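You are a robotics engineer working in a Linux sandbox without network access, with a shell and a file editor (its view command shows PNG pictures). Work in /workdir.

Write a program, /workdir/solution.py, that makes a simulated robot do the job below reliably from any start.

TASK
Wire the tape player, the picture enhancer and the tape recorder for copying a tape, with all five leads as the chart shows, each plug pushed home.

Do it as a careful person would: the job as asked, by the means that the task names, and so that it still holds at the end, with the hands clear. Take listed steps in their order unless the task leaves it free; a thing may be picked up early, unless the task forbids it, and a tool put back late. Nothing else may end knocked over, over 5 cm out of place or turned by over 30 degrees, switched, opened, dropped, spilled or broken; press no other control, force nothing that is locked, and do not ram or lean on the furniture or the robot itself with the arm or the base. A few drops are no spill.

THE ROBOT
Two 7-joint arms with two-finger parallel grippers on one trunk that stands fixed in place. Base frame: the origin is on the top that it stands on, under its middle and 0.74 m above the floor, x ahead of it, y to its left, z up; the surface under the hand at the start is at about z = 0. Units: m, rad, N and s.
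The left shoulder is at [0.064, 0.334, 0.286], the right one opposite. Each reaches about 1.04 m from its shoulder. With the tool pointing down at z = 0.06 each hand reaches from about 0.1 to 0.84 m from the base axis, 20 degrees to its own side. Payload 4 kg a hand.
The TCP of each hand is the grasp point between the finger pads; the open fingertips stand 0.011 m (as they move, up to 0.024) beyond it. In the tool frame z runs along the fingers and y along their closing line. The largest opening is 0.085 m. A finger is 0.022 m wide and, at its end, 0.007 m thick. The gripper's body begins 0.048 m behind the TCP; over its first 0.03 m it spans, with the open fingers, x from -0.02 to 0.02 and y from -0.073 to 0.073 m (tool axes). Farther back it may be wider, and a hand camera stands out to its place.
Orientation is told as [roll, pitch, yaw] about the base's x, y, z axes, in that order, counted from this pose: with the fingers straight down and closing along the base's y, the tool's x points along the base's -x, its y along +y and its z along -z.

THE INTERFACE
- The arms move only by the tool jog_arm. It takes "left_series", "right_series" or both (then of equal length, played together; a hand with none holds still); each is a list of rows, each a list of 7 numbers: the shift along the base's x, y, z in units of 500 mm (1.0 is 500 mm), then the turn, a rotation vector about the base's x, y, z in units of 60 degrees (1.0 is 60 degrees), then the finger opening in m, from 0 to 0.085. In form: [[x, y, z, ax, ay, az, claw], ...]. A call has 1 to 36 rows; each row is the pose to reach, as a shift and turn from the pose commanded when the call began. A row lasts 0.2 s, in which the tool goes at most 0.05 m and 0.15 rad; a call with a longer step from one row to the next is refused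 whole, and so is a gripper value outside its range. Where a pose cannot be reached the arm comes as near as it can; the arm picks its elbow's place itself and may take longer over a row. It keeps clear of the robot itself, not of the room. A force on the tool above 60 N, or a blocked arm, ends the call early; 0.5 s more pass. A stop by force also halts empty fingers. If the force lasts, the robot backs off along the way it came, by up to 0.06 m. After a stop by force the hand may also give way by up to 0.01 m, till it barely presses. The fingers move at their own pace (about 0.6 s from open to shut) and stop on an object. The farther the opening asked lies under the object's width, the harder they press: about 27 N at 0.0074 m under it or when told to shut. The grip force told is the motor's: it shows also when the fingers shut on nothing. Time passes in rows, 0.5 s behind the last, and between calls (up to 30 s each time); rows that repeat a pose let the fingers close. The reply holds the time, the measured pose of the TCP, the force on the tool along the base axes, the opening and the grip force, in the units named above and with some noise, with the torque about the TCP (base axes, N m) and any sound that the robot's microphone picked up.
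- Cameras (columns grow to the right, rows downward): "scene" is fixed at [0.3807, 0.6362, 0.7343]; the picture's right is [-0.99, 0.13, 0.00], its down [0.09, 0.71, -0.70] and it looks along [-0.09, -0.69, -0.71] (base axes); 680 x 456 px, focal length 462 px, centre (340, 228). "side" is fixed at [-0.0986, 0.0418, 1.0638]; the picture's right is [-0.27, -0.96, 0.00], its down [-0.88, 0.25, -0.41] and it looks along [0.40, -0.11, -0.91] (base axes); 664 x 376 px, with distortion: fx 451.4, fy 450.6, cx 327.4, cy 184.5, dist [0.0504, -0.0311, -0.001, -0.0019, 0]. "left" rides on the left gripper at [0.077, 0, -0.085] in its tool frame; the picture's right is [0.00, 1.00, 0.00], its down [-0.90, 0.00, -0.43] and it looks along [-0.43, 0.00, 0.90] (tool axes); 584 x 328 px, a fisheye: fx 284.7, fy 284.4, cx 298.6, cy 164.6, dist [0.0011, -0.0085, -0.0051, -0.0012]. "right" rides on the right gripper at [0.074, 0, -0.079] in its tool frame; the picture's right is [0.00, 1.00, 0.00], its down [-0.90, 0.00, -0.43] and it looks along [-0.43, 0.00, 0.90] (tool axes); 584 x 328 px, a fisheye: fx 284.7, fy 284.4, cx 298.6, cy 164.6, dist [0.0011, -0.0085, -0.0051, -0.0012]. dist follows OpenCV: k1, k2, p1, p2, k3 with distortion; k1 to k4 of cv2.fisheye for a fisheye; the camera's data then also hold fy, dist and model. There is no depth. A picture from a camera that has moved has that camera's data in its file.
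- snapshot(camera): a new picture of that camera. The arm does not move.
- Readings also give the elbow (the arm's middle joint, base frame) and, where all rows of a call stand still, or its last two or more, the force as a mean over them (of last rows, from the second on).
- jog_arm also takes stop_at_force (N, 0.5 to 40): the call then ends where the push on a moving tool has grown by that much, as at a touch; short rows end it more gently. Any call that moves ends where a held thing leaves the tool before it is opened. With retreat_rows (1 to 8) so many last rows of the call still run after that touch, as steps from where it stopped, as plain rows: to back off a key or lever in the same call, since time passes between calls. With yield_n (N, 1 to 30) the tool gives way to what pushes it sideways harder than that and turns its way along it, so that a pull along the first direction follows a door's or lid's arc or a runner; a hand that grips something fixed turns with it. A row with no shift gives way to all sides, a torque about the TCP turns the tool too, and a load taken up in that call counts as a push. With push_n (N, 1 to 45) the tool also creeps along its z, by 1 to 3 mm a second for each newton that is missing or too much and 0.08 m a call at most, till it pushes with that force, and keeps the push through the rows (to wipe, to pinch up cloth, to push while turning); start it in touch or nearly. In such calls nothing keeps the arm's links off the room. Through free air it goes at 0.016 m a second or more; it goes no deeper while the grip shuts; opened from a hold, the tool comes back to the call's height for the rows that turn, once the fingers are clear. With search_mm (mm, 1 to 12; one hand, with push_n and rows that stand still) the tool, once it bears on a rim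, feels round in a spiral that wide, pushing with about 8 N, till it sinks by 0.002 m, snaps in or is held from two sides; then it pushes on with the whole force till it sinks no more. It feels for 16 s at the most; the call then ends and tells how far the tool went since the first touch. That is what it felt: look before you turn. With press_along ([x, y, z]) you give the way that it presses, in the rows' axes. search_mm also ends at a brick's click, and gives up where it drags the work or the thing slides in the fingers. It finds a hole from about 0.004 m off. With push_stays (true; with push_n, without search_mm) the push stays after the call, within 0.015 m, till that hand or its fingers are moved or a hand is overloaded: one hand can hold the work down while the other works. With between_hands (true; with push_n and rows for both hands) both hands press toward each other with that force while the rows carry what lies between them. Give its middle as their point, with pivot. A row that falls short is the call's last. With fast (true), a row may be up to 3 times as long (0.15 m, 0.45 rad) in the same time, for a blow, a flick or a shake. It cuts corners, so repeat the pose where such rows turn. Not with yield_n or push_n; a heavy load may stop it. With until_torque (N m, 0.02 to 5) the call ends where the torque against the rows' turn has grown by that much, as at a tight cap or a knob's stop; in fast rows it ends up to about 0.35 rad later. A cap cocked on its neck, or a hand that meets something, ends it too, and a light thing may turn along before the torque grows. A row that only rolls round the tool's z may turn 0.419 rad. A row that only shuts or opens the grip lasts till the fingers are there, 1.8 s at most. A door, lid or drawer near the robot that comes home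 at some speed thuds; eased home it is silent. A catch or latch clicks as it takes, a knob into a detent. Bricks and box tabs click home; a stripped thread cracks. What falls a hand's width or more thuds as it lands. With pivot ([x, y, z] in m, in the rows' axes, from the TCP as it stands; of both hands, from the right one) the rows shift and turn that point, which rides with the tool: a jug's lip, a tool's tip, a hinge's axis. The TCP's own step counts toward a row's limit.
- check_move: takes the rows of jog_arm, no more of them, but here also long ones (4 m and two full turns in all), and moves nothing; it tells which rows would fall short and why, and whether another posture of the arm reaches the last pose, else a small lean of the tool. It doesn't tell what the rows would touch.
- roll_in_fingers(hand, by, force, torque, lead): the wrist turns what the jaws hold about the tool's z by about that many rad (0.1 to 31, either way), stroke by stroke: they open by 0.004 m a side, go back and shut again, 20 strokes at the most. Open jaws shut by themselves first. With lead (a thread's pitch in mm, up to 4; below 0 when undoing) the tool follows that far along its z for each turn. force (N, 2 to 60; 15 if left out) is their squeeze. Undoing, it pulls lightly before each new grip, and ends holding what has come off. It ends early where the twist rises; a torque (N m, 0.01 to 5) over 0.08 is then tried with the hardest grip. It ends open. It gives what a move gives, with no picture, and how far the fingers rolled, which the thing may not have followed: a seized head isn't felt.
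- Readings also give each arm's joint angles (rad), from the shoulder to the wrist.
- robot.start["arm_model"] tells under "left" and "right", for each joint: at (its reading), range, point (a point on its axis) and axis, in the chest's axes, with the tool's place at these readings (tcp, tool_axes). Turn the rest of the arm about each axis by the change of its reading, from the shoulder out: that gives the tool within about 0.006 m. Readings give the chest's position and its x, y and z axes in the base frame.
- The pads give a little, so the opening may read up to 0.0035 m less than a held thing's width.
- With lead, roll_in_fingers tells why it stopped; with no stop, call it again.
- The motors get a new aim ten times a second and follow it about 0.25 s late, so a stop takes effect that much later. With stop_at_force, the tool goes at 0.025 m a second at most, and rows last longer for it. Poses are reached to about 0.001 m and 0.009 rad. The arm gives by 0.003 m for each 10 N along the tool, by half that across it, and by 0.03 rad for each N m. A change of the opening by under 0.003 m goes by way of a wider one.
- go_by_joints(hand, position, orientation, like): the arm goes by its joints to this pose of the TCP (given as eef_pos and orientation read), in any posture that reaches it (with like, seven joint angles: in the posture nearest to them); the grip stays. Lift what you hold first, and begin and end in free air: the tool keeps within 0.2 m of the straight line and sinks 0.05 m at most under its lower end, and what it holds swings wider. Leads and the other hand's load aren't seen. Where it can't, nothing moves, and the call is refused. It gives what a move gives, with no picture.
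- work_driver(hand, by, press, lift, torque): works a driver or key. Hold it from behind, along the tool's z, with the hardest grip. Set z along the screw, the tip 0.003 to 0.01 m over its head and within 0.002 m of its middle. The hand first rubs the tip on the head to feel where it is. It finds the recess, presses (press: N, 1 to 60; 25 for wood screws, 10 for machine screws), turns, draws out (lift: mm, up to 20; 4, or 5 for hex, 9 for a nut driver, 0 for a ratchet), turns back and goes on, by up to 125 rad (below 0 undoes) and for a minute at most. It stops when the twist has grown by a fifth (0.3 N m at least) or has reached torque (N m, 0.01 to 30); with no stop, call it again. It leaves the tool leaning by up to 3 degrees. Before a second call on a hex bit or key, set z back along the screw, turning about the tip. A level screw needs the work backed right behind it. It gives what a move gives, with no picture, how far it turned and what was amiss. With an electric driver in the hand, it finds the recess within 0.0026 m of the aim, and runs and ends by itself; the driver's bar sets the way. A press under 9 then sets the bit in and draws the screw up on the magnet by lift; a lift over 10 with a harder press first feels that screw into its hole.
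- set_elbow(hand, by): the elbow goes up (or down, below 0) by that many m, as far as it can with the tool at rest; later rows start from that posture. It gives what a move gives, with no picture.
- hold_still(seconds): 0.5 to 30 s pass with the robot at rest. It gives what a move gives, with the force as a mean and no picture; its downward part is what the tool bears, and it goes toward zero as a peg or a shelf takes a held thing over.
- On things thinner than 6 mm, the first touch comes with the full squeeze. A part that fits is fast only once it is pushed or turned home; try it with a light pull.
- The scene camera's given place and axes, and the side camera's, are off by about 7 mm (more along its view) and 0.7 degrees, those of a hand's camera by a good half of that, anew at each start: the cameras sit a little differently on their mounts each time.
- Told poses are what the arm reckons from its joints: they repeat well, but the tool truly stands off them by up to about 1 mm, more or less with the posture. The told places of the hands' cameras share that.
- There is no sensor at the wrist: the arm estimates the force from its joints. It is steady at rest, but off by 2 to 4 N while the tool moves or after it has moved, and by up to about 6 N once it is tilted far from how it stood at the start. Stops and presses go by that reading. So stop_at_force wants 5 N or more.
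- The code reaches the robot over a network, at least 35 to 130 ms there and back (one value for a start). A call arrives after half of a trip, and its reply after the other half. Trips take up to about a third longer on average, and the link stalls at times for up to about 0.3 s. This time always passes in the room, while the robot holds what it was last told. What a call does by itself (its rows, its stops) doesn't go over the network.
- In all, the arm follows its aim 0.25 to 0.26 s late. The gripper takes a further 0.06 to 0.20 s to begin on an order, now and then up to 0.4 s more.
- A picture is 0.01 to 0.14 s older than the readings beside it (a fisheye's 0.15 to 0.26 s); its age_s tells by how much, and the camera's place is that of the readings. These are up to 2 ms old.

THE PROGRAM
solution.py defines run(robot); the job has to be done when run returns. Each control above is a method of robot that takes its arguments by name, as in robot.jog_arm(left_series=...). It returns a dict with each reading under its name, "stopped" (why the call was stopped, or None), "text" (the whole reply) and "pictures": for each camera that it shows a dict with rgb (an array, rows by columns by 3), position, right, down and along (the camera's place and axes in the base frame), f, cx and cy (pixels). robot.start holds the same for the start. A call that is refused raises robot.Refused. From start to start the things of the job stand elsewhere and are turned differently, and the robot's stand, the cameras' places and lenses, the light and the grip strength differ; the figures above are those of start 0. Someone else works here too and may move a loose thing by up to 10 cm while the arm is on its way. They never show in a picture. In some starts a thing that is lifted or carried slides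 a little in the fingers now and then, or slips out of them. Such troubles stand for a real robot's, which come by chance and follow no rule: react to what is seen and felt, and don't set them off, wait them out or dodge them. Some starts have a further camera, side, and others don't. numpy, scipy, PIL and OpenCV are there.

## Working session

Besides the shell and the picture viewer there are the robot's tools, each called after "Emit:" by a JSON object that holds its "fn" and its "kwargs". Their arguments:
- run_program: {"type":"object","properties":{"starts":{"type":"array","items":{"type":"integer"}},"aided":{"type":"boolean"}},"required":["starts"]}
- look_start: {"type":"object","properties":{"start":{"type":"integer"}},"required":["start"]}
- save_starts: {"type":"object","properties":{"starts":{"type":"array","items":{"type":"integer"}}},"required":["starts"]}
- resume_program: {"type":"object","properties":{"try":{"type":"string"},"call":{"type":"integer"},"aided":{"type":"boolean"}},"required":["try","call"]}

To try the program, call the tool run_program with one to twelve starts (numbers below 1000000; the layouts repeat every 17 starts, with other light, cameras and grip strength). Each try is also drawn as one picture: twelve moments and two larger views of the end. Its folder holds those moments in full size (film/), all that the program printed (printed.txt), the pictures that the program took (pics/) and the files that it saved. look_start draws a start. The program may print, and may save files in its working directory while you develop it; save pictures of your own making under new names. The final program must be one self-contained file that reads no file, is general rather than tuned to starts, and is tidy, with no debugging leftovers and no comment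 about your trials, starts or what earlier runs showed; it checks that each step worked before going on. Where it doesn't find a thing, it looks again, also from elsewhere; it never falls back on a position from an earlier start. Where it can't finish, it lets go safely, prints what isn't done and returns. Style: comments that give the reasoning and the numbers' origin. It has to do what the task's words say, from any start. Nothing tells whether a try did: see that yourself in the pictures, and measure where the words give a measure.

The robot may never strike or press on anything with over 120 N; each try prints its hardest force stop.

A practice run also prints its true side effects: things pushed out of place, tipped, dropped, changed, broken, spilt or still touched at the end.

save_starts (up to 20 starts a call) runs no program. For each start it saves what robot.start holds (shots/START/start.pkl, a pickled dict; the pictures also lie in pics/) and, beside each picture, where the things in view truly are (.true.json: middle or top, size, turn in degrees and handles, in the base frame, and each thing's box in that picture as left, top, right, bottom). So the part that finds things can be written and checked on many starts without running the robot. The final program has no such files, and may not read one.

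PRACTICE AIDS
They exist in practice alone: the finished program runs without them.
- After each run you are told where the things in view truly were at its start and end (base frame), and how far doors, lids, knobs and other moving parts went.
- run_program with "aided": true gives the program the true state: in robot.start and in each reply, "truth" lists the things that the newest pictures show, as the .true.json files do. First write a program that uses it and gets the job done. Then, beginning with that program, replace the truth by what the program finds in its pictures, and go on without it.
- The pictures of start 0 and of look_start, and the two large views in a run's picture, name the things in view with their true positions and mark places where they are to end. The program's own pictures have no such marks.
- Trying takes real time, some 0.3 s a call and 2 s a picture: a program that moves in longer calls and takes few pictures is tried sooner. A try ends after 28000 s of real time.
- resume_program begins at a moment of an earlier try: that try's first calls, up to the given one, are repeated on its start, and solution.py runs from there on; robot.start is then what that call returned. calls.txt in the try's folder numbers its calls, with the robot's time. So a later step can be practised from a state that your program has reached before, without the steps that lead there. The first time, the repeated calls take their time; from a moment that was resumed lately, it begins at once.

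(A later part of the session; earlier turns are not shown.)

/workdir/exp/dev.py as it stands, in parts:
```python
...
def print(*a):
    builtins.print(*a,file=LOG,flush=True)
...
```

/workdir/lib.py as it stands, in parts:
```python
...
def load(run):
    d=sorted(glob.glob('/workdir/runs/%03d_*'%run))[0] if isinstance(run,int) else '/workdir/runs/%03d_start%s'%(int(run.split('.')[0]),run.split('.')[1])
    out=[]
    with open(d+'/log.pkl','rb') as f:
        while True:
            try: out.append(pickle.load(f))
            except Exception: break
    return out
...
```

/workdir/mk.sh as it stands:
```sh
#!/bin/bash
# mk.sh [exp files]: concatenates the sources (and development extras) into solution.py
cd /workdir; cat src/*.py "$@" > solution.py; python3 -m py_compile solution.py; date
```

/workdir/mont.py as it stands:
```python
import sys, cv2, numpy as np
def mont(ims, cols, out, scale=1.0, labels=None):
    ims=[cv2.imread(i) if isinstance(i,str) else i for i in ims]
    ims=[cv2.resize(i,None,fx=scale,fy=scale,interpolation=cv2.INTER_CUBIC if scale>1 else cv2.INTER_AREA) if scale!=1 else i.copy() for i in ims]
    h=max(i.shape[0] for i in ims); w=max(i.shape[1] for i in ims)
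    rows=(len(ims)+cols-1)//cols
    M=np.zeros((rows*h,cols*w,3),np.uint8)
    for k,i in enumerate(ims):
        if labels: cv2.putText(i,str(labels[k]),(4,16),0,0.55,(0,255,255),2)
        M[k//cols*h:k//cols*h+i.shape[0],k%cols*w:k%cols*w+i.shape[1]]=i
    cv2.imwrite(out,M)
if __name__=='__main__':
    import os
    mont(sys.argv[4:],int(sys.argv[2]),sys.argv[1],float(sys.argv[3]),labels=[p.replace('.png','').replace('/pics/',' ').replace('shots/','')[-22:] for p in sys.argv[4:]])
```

View /workdir/runs/051_start523/film.png

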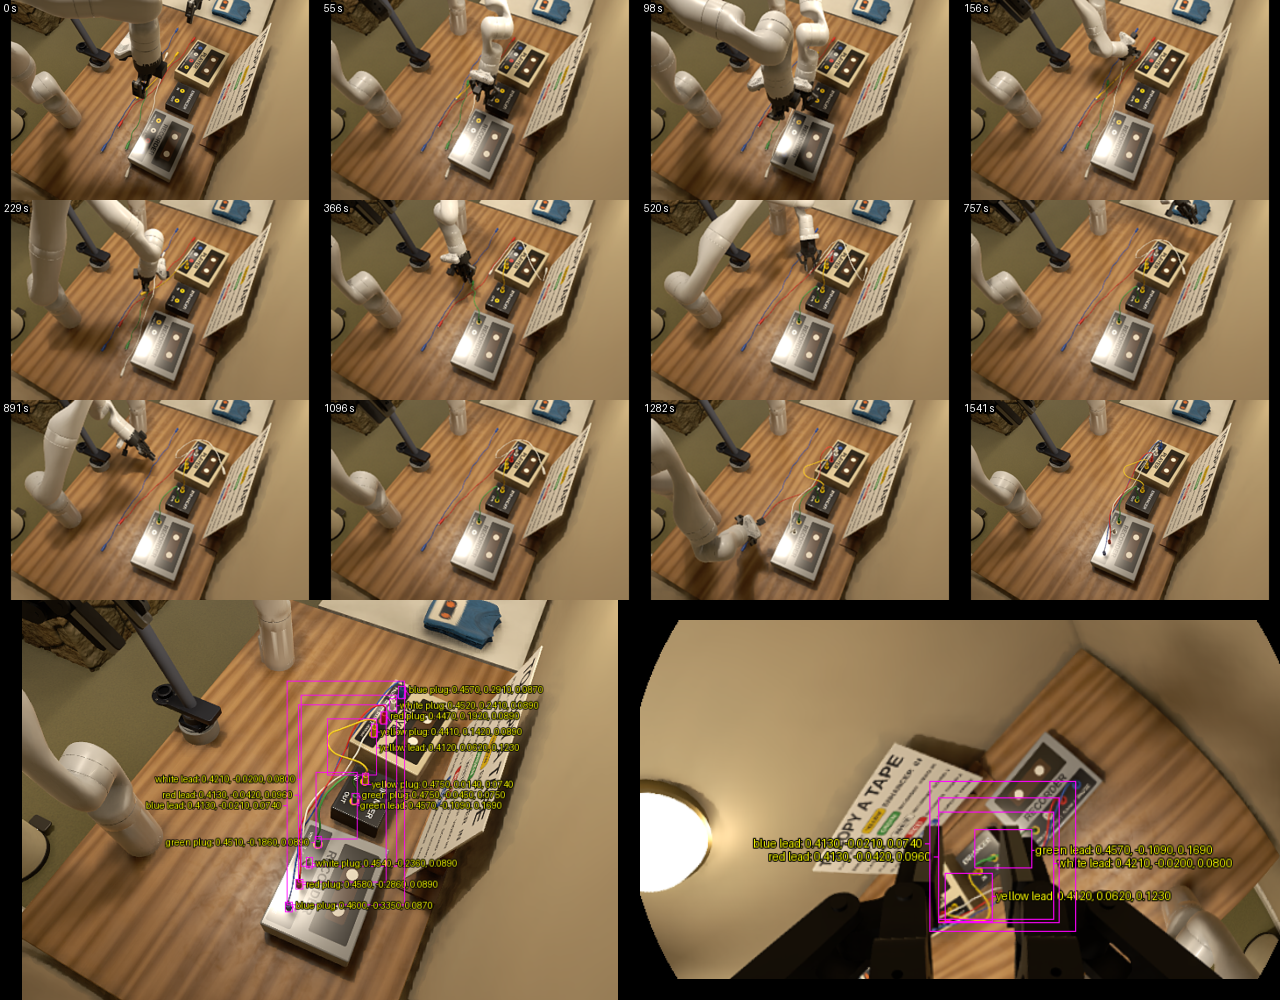

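```bash
cd /workdir && export OMP_NUM_THREADS=1 OPENBLAS_NUM_THREADS=1; cat > t35.py <<'E'
from lib import *
import glob,os
D=[]
for R in sys.argv[1:]:
  for d in sorted(glob.glob('runs/%03d_*'%int(R))):
    run=R+'.'+d.split('start')[1]
    L=load(run); prev=L[0][3]; b=None
    for name,n,kw,r in L[1:]:
        if name in('note','snapshot','check_move'): continue
        if name=='go_by_joints':
            h=kw['hand']; q=np.array(r[h+'_joint angles']); e=np.abs(q-kw['like']).max(); D.append([e,*kw['like'],*kw['position'],*kw['orientation']])
            if e>0.3: print(run,n,kw,r[h+'_eef_pos'],r[h+'_orientation'],r['text'].split('\n')[0][:200])
        prev=r
D=np.array(D); np.set_printoptions(precision=2)
print(D[np.argsort(-D[:,0])[:12]])
S=D[(D[:,6]<0)&(D[:,6]>-0.7)]; print(len(S),np.sort(S[:,0]))
E
python3 t35.py 51 48 39
```

```text
51.525 202 {'hand': 'left', 'position': [0.3069379732467503, -0.3505679018609595, 0.21912906118631711], 'orientation': [0.0014051889933361927, 0.8722427602336138, 2.084348760509365], 'like': [1.531527213764867, 0.6593945048892725, 0.36730680252453807, 1.6445269304227523, -0.5247523588354768, 0.019534295308980137, 0.24057341316939895]} [0.3072, -0.3511, 0.2193] [0.002, 0.874, 2.086] time: 467.4
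51.526 450 {'hand': 'right', 'position': [0.15351670145621532, -0.4454636327552101, 1.123242981321213], 'orientation': [-2.5681001384959594, -0.3780529744843877, 1.9770541197069087], 'like': [-0.22579751805385956, -0.6019172122014956, 0.39736460323938705, 1.2018703533626494, 1.6514856940992628, -0.4505914716965884, 2.205733687265915]} [0.154, -0.4453, 1.1234] [-2.567, -0.375, 1.974] time: 968.2
51.530 373 {'hand': 'right', 'position': [0.5022852337068556, 0.2835160107288799, 0.5872094635987932], 'orientation': [-1.3205613918078047, 1.2000818766295178, -3.1259831970721077], 'like': [0.07890010959954227, 1.004205094244054, -1.7418930343683996, 1.2727201742517478, -1.7598579693642131, -0.4096003552270801, 2.4688685497242595]} [0.5023, 0.2836, 0.587] [-1.325, 1.199, -3.127] time: 735.6
39.122 226 {'hand': 'right', 'position': [0.34280101927160533, -0.2381746148623283, 0.20486417307996557], 'orientation': [-0.16458306244379212, -0.14284627858126497, 1.0643482548557146], 'like': [-0.23181466194997644, -0.015526613410766861, -0.5560088516136246, 2.2715367561889277, 0.029323861077845646, 0.6677036460595576, -2.4351172184259973]} [0.3429, -0.2384, 0.2048] [-0.162, -0.143, 1.064] time: 481.4
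39.134 253 {'hand': 'right', 'position': [0.28462358574294355, -0.3367405389113246, 0.16395886190790676], 'orientation': [0.008483017882077892, -0.07619641117751841, -0.5394205291299905], 'like': [-1.1237647422128587, 0.02083944059094378, -1.1182996801299576, 2.4019823946387513, 0.08140662616184491, 0.662063614113761, 2.5461243881166027]} [0.2841, -0.337, 0.1636] [0.009, -0.077, -0.539] time: 616.7
[[ 1.13  0.08  1.   -1.74  1.27 -1.76 -0.41  2.47  0.5   0.28  0.59 -1.32  1.2  -3.13]
 [ 1.06 -1.12  0.02 -1.12  2.4   0.08  0.66  2.55  0.28 -0.34  0.16  0.01 -0.08 -0.54]
 [ 0.64 -0.23 -0.6   0.4   1.2   1.65 -0.45  2.21  0.15 -0.45  1.12 -2.57 -0.38  1.98]
 [ 0.41  1.53  0.66  0.37  1.64 -0.52  0.02  0.24  0.31 -0.35  0.22  0.    0.87  2.08]
 [ 0.35 -0.23 -0.02 -0.56  2.27  0.03  0.67 -2.44  0.34 -0.24  0.2  -0.16 -0.14  1.06]
 [ 0.24  1.1   0.02  0.35  0.95 -0.01  1.47  0.1   0.4   0.    0.65 -0.08  0.7   2.26]
 [ 0.21  0.99  0.01  0.38  0.84 -0.5   1.48  0.5   0.34 -0.05  0.73 -0.05  0.93  1.84]
 [ 0.16  2.07 -0.06  2.76  2.38 -0.25  0.77 -1.76  0.28 -0.41  0.16  0.12 -0.16  0.49]
 [ 0.16 -0.05  0.03 -0.9   2.13  0.24  0.81  0.59  0.31  0.12  0.23 -0.24  0.04  1.56]
 [ 0.15  2.    0.17  1.04  2.17  0.2   1.17  2.58  0.23  0.19  0.22  0.42  0.09 -0.48]
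 [ 0.14 -0.62  0.02 -0.18  1.29  0.09  1.69  2.44  0.37 -0.51  0.48  0.03 -0.16 -1.16]
 [ 0.14 -0.95  0.02 -0.48  0.27 -0.16  1.87 -0.31  0.39 -0.45  0.84 -0.5   0.88  2.24]]
41 [0.   0.01 0.02 0.02 0.02 0.02 0.02 0.02 0.02 0.02 0.03 0.03 0.03 0.03 0.03 0.03 0.03 0.03 0.04 0.04 0.04 0.05 0.05 0.05 0.05 0.05 0.05 0.05 0.06 0.06 0.07 0.07 0.07
 0.07 0.07 0.09 0.09 0.13 0.13 0.64 1.13]
```

```bash
cd /workdir && cat src/00_head.py src/10_geom.py src/30_view.py src/75_heave.py
```

```text
"""Wires the tape player, the picture enhancer and the tape recorder as the chart shows.

The hand cameras find the devices by their rows of coloured socket rings, and each plug by its
colour and outline. One hand picks the plug up, stands it on its pin and pushes it into its socket
until it is heard to snap. A plug that can't be taken so is first laid somewhere better, and a
device that stands on a cable is set back a little. After any mishap the program looks afresh and
tries again; at the end it looks at every socket and draws both arms up.
"""
import contextlib
import functools
import itertools
import re
from dataclasses import dataclass, replace

import cv2
import numpy as np
from scipy import ndimage
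from scipy.spatial import cKDTree
from scipy.spatial.transform import Rotation

HANDS = ("left", "right")
OTHER = {"left": "right", "right": "left"}
EX, EY, EZ = np.eye(3)
FINGERS_DOWN = np.diag([-1.0, 1.0, -1.0])  # the tool's axes at orientation [0, 0, 0]

# The chart, line by line: the lead's colour and the two sockets that it joins.
CHART = {
    "yellow": (("player", "VIDEO OUT"), ("enhancer", "IN")),
    "green": (("enhancer", "OUT"), ("recorder", "VIDEO IN")),
    "white": (("player", "SOUND 1"), ("recorder", "SOUND 1")),
    "red": (("player", "SOUND 2"), ("recorder", "SOUND 2")),
    "blue": (("player", "PAUSE"), ("recorder", "PAUSE")),
}
LEAD_OF = {socket: colour for colour, pair in CHART.items() for socket in pair}
PARTNER = {a: b for pair in CHART.values() for a, b in (pair, pair[::-1])}

# The devices as measured (m): depth, width and height; and for each labelled socket the colour
# of its ring and how far it lies to the left of the middle. All sockets are holes in the top.
DEVICES = {
    "player": ((0.19, 0.25, 0.075), {"PAUSE": ("blue", 0.075), "SOUND 1": ("white", 0.025),
                                     "SOUND 2": ("red", -0.025), "VIDEO OUT": ("yellow", -0.075)}),
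    "recorder": ((0.19, 0.25, 0.075), {"VIDEO IN": ("yellow", 0.075), "SOUND 1": ("white", 0.025),
                                       "SOUND 2": ("red", -0.025), "PAUSE": ("blue", -0.075)}),
    "enhancer": ((0.12, 0.14, 0.060), {"IN": ("yellow", 0.03), "OUT": ("yellow", -0.03)}),
}
SOCKET_INSET = 0.040   # from a device's front to its row of sockets
RING_RADIUS = 0.011

# The leads as measured (m). A plug is a pin, a barrel, whose face comes to sit on the device,
# and a tapering sleeve from which the cable leaves.
CABLE_LENGTH = {"yellow": 0.30, "green": 0.30, "white": 0.62, "red": 0.62, "blue": 0.76}
SHORT_LEADS = ("yellow", "green")
PIN_LENGTH = {"yellow": 0.010, "green": 0.010, "white": 0.010, "red": 0.010, "blue": 0.014}
CABLE_RADIUS = 0.002
BARREL_RADIUS = 0.0065
BARREL_LENGTH = 0.026
PLUG_LENGTH = 0.038    # barrel and sleeve


# ---------------------------------------------------------------------------------------------
# Geometry
# ---------------------------------------------------------------------------------------------

def norm(v):
    return np.linalg.norm(v, axis=-1)


def unit(v):
    v = np.asarray(v, float)
    return v / np.maximum(norm(v), 1e-12)[..., None]


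def turn(rotvec):
    return Rotation.from_rotvec(rotvec).as_matrix()


def rotvec(matrix):
    return Rotation.from_matrix(matrix).as_rotvec()


def level(angle):
    """The level direction at this angle from the base's x."""
    return np.stack([np.cos(angle), np.sin(angle), np.zeros_like(angle)], -1)


def compass(count):
    """So many level directions, evenly all round."""
    return level(np.linspace(0, 2 * np.pi, count, endpoint=False))


def flat(v):
    return v * np.array([1, 1, 0])


def heading(v):
    return np.arctan2(v[1], v[0])


def wrap(angle):
    return (angle + np.pi) % (2 * np.pi) - np.pi


def ramp(value, zero, one):
    """0 at `zero`, 1 at `one`, linear in between and flat outside."""
    return np.clip((value - zero) / (one - zero), 0, 1)


def pose(position, axes):
    result = np.eye(4)
    result[:3, :3], result[:3, 3] = axes, position
    return result


def aligned(position, along, up):
    """The pose with its x along one direction and its z as near as can be to the other."""
    across = unit(np.cross(up, along))
    return pose(position, np.c_[along, across, np.cross(along, across)])


def shifted(frame, shift):
    return pose(frame[:3, 3] + shift, frame[:3, :3])


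def outward(frame, points):
    """Points given in a frame, in the frame's parent."""
    return np.asarray(points) @ frame[:3, :3].T + frame[:3, 3]


def carried(frames, points):
    """The same for many frames at once."""
    frames = np.asarray(frames)
    return frames[..., None, :3, 3] + points @ np.swapaxes(frames[..., :3, :3], -1, -2)


def inward(frame, points):
    """Points given in a frame's parent, in the frame."""
    return (np.asarray(points) - frame[:3, 3]) @ frame[:3, :3]


def blend(a, b, shares):
    """The poses at these shares of the way from one pose to another."""
    shift, swing = b[:3, 3] - a[:3, 3], rotvec(b[:3, :3] @ a[:3, :3].T)
    shares = np.asarray(shares)[:, None]
    return list(map(pose, a[:3, 3] + shares * shift, turn(shares * swing) @ a[:3, :3]))


def steps_through(poses, step=0.048, angle=0.14):
    """Poses from the first (left out) through all others, in steps that a row allows."""
    result = []
    for a, b in zip(poses, poses[1:]):
        swing = np.arccos(np.clip((np.sum(a[:3, :3] * b[:3, :3]) - 1) / 2, -1, 1))
        count = int(max(1, np.ceil(norm(b[:3, 3] - a[:3, 3]) / step), np.ceil(swing / angle)))
        result += blend(a, b, np.arange(1, count + 1) / count)
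    return result


def box_distance(points, half):
    """Signed distance from a box that is centred on the origin."""
    x, y, z = (np.abs(points[..., i]) - half[i] for i in range(3))
    outside = np.sqrt(np.maximum(x, 0) ** 2 + np.maximum(y, 0) ** 2 + np.maximum(z, 0) ** 2)
    return outside + np.minimum(np.maximum(np.maximum(x, y), z), 0)


def segment_distance(points, a, b):
    a, b = np.asarray(a, float), np.asarray(b, float)
    share = np.clip((points - a) @ (b - a) / max((b - a) @ (b - a), 1e-12), 0, 1)
    return norm(points - a - share[..., None] * (b - a))


# ---------------------------------------------------------------------------------------------
# Pictures
# ---------------------------------------------------------------------------------------------

def sample(image, pixels):
    """The image's values at these (column, row) places, interpolated; 0 outside."""
    places = np.asarray(pixels, np.float32).reshape(-1, 2)
    width = 1024   # cv2.remap takes no long lists, so they are folded
    grid = np.zeros((len(places) // width + 1, width, 2), np.float32)
    grid.reshape(-1, 2)[:len(places)] = places
    values = cv2.remap(image, grid, None, cv2.INTER_LINEAR).reshape(-1, *image.shape[2:])
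    return values[:len(places)].reshape(np.shape(pixels)[:-1] + image.shape[2:])


def likeness(rgb):
    """How much balanced colours look like each lead: about 1 on it, about 0 on the brown table,
    whose red exceeds its green by as much as its green exceeds its blue."""
    r, g, b = np.moveaxis(rgb, -1, 0)
    most, least = np.maximum(np.maximum(r, g), b), np.minimum(np.minimum(r, g), b)
    full = 0.55 * (most + 25)   # the 25 keeps the grain of dark parts from counting as colour
    maps = {"yellow": (g - b - np.maximum(0.5 * (r - g), 2 * (g - r))) / full - 0.2,
            "red": (r - g - np.abs(g - b)) / full,
            "green": (g - r - 2 * np.maximum(b - g, 0)) / full + 0.1,
            "blue": (b - np.maximum(r, g)) / full + 0.1,
            "white": np.sqrt(np.maximum(2 * least - most + 25, 0) / 130) - 0.4}
    return {colour: np.maximum(value, 0) for colour, value in maps.items()}


class Camera:
    """What is learnt about a hand's camera: how it really sits on its mount, and what white
    looks like in it (the room's light is warm)."""

    def __init__(self, name):
        self.name = name
        self.correction = np.eye(4)
        self.whites = [np.array([1.06, 1.0, 0.88])]


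class View:
    """A picture from a hand's fisheye, with what of the robot (balls) stands in its way."""

    def __init__(self, picture, camera, balls):
        self.camera = camera
        self.white = np.median(camera.whites, 0)
        self.rgb = (picture["rgb"] / self.white).astype(np.float32)
        self.maps = likeness(cv2.GaussianBlur(self.rgb, (0, 0), 0.6))
        axes = np.c_[picture["right"], picture["down"], picture["along"]]
        self.told = pose(picture["position"], turn(rotvec(axes)))
        self.focal = np.array([picture["f"], picture["fy"]])
        self.centre = np.array([picture["cx"], picture["cy"]])
        self.dist = picture["dist"]
        # Beyond about 1 rad from its axis the lens shows black.
        self.free = np.zeros(self.rgb.shape[:2], np.float32)
        cv2.circle(self.free, self.centre.astype(int).tolist(), int(self.focal[0]), 1, -1)
        self.free[:3] = self.free[-3:] = 0
        for ball in balls:
            offset = inward(self.frame, ball[:3])
            if norm(offset) > 1.2 * ball[3] and offset[2] > 0.25 * norm(offset):
                size = 1.1 * self.focal[0] * np.arcsin(ball[3] / norm(offset))
                cv2.circle(self.free, self.project(ball[:3]).astype(int).tolist(), int(size), 0, -1)

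    @property
    def frame(self):
        return self.told @ self.camera.correction

    @property
    def eye(self):
        return self.frame[:3, 3]

    def project(self, points):
        x, y, z = np.moveaxis(inward(self.frame, points), -1, 0)
        radius = np.sqrt(x * x + y * y) + 1e-12
        angle = np.minimum(np.arctan2(radius, z), 1.4)
        scale = angle * np.polyval([*self.dist[::-1], 1], angle ** 2) / radius
        return np.stack([x * scale, y * scale], -1) * self.focal + self.centre

    def colour_at(self, points):
        return sample(self.rgb, self.project(points))

    def like(self, colour, points):
        return sample(self.maps[colour], self.project(points))

    def shows(self, points):
        return sample(self.free, self.project(points)) > 0.5


# ---------------------------------------------------------------------------------------------
# Moving a device back
# ---------------------------------------------------------------------------------------------
# A device may stand on a lead. Pulled, the cable would only wedge behind a foot; so both hands
# raise the device's front and set it down just behind the cable. One hand shoves a device that
# leaves the fingers no room at a plug, or that a cable has dragged forward.

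FOOT_INSET = 0.015     # of a device's feet from its edges


def runs_into(plug, device):
    """Whether the plug lies on the table beside the device, with its cable heading for it."""
    beside = inward(device.frame, plug.centre)[0] > -device.size[0] / 2 - 0.01
    return (plug.match > 0.3 and plug.centre[2] < 0.02 and beside
            and device.distance(plug.point(np.arange(0.03, 0.2, 0.01))).min() < 0.01)


def stands_between(plugs, device):
    """Whether the device reaches the straight line between a lead's plugs."""
    ends = [plug.centre for plug in plugs if plug.match > 0.3 and plug.centre[2] < 0.02]
    return any(segment_distance(device.outline(), *pair).min() < 0.012
               for pair in itertools.combinations(ends, 2))


def shove_offset(device, push, spin):
    """How far to the left of its middle a device is to be shoved, to go back and turn so. Its
    feet resist turning as a ring does that runs through them."""
    return -norm(device.size[:2] / 2 - FOOT_INSET) ** 2 * spin / push


def place_behind(room, device, first, balls, heaved):
    """The device at the place that best clears the balls (x, y, z, radius), within 0.04 m and
    0.38 rad of where it stood at first (0.05 m and 0.52 rad are allowed), and off its neighbours
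    and the chart. None if that is not worth a move."""
    others = [d for d in room.devices.values() if d is not device]

    def cost(moved):
        outline, away = moved.outline(), moved.place - first
        crowding = (ramp(min(d.distance(outline).min() for d in others), 0.015, 0.005)
                    + ramp(box_distance(outline - room.chart, (0.05, 0.21, 1)).min(), 0, -0.015))
        return ((balls[:, 3] - moved.distance(balls[:, :3])).max(initial=0) + 0.03 * crowding
                + 0.3 * norm(away[:2]) + 0.02 * abs(away[2])
                + 5 * max(norm(away[:2]) - 0.04, 0) + max(abs(away[2]) - 0.38, 0))

    def after(push, spin):
        """In a heave the back feet slide straight on, as a barrow's wheels roll: to skid them
        sideways would take more grip than the pads have. In a shove the middle does so."""
        axle = heaved * (device.size[0] / 2 - FOOT_INSET)
        shift = [axle, push, -axle] @ level(device.place[2] + spin * np.array([0, 0.5, 1]))
        return Device(device.name, *(device.place + shift + spin * EZ))

    def can_do(push, spin):
        if heaved:
            return push >= 0.1 * abs(spin)
        return abs(shove_offset(device, push, spin)) < device.size[1] / 2 - FOOT_INSET

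    moves = itertools.product(np.arange(0.002, 0.04, 0.002), np.radians(np.arange(-18, 19)))
    best = min((after(*move) for move in moves if can_do(*move)), key=cost)
    return best if best.apart(device) > 0.01 else None


def side_holds(body, hand, device, motion):
    """Ways to set the shut fingertips against the device's side, near its front, and to follow
    its motion from there: (the poses aloft, beside it and at it; the arm's posture aloft)."""
    side, balls = 1 if hand == "left" else -1, hand_balls(0.0)
    out = side * device.frame[:3, 1]
    for under_top, lean in itertools.product((0.036, 0.028, 0.02, 0.013),
                                             np.radians((20, 30, 12, 40))):
        back, up = np.cos(lean) * EZ + np.sin(lean) * out, np.sin(lean) * EZ - np.cos(lean) * out
        spot = outward(device.frame, device.size * [-0.5, side / 2, 1] + [0.02, 0, -under_top])
        for camera in (up, -up):
            tool = aligned(spot + PAD_END * back - PAD_HALF * up, camera, -back)
            way = [body.aloft(shifted(tool, 0.003 * out)), shifted(tool, 0.003 * out), tool]
            if body.clearance(steps_through(way[:2], 0.005), balls)[0].min() > 0.002:
                q = body.arms[hand].postures(way[:1])[1]
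                q = q[np.argsort(norm((q - PARKED) * JOINT_WEIGHT))]
                # With the wrist bent as in parking, the way there is short. It is stiffer where
                # two of its joints share the squeeze.
                q = q[(q[:, 5] > 0) & (body.arms[hand].wrist_lever(q, out) < 0.24)]
                path = steps_through(way + [motion @ tool])
                spare = body.rehearse(hand, q, [path] * len(q), PARKED)
                yield from ((way, posture) for posture in q[spare > 0.005][:2])


def clasp(body, device, motion):
    """A side hold for each hand, such that the arms keep apart; or None."""
    holds = [list(itertools.islice(side_holds(body, hand, device, motion), 12)) for hand in HANDS]
    for left, right in itertools.product(*holds):
        high_and_low = [np.array([q, body.arms[hand].follow(q[None], way[2], 8)[0][0]])
                        for hand, (way, q) in zip(HANDS, (left, right))]
        if all(body.spare("left", high_and_low[0], q).min() > 0.005 for q in high_and_low[1]):
            return dict(zip(HANDS, (left, right)))
    return None
```

```bash
cd /workdir && grep -n "#\|\"\"\"" src/40_sockets.py src/50_leads.py | cut -d: -f3- | grep -v -- "-----" | cut -c1-130; ./mk.sh; python3 - <<'E'
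import ast,re
s=open('/workdir/solution.py').read(); t=ast.parse(s)
names=[n.name for n in ast.walk(t) if isinstance(n,(ast.FunctionDef,ast.ClassDef))]
names+=[x.id for n in t.body if isinstance(n,ast.Assign) for x in ast.walk(n.targets[0]) if isinstance(x,ast.Name)]
names+=[a.asname or a.name for n in t.body if isinstance(n,(ast.Import,ast.ImportFrom)) for a in n.names]
print('unused:',[n for n in names if len(re.findall(r'\b'+n+r'\b',s))<2])
E
```

```text
# Sockets and devices
        """Points all round its foot."""
        """How far this place and another of the device differ, at the corner where it is most."""
    """A ring that has no marked colour is the white one, however dim it is."""
    """Bright rings of a socket's size on dark ground at this height: (place, colour). It is
    enough that 0.6 of the rim shows, as with a plug in the socket."""
    # Brightness shows the white ring; strength of colour shows the others even under glare.
    """The device's place that most rings agree with, or None. Only the order of the colours
    rings, unless the device is known to be `near` some place."""
            if abs(norm(p - q) - norm(a - b)) > 0.005 or abs(yaw) > 0.8:   # fronts face the robot
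    """The smaller radius, in pixels, that rings at these places have in the picture."""
    """The middle of the ring near `guess`, from its outer edge; None if too little of that
    edge shows. A plug or a cable may cover the rest."""
    """The device's rings that show in their own colour within 7 mm of where they should be:
    {label: pixel}. A white one also tells the camera's colour cast."""
    """Whether the socket shows an even ring that is darker by a good third inside and all round.
    A plug's barrel covers the hole and a part of the ring."""
    """Keeps the devices' places and the hand cameras' mounts up to date: a Kalman filter over
    error of a place does not, which tells the two apart."""
    MOUNT_DOUBT = np.array([0.005] * 3 + [0.007] * 3)     # as the robot's description gives it
    POSTURE_DOUBT = np.array([0.0005] * 3 + [0.002] * 3)  # likewise; anew in each picture
    PLACE_DOUBT = np.array([0.02, 0.02, 0.15])            # of a device that is newly found
        """The device may have moved, and is thought to be at this place."""
                # Someone may have moved it, by 0.1 m at the most.
            # One ring may be a mistake; two or more that agree on another place are not.
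        """Takes the rings in, unless they miss by more than the doubts allow."""
        cov[own, own] += np.array([0.0001, 0.0001, 0.0007]) ** 2   # cables tug at the devices
        fits = miss @ weight @ miss < 2 * len(miss) + 10   # chi-squared, at about 99.9 %
# Plugs and cables
LEAST_MATCH = 0.3      # what a plug gets that shows three of its outline's five sides well
CABLE_STEP = 0.006     # between the points of a traced cable
    centre: np.ndarray    # of the barrel
    axis: np.ndarray      # toward the pin
        """The point on the axis that lies so far behind the barrel's face."""
        """Where it ends when the lead's other plug is taken to the place. Standing in a socket,
        that one takes up 0.12 m of the cable in an arch."""
    """Points on a plug's outline: how far along the axis and across it each lies, how far a
    With them, how each point counts toward one of the outline's five sides."""
    """How well plugs at these places explain the pictures: the fall of the lead's colour from
    `reach` inside the outline to as far outside. The root makes every side count."""
    """Fits a plug to the pictures by a narrowing random search; a lying one keeps its height."""
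    # Rings and print can make up a part of the outline, but do not fill its whole length.
    """What comes off a free plug's match for where it is. Up on the devices, rings and arching
    cables can pass for a part of a plug, and print for more of a white one."""
    """A grid of points just above the table and the devices' tops."""
    """Places where the lead's colour is thicker than a cable and thinner than a ring."""
    on_table = spots[:, 2] < 0.02   # the print on the devices must not crowd these out
    """What may be free plugs in one picture, taken to lie flat."""
    """The best free plug near a place, in any attitude, from two or more pictures; or None.
    Each thick spot of a picture is followed up its ray to where the others show it too."""
            # Which end is which shows only in a close fit.
    """The plug as lying flat, if it is within the fit's errors of that."""
    measured = plug.centre[2] - 0.001   # its underside is in shade, so it seems that much higher
    # Tilted, it lies no lower than on an edge of its barrel.
    """Points along a cable from the two points `start` on, up to 0.2 m, as far as it shows: in
    the air to two pictures. Many ways are followed at once, so that one gets past a crossing."""
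    """What else lies on the table and on the devices round a plug."""
            # At a lead's edges its colour and the table's mix into those of other leads.
            # Glare is white too, but wider than a plug; so is the print on the devices.
        # The other leads as balls: what is wide is as high. One that lies across the plug
        # slopes down from its top.
        """Distance from the other leads."""
        """How far round each point the surface is flat, empty and seen to be so."""
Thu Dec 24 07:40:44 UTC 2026
unused: ['run', 'EY']
```

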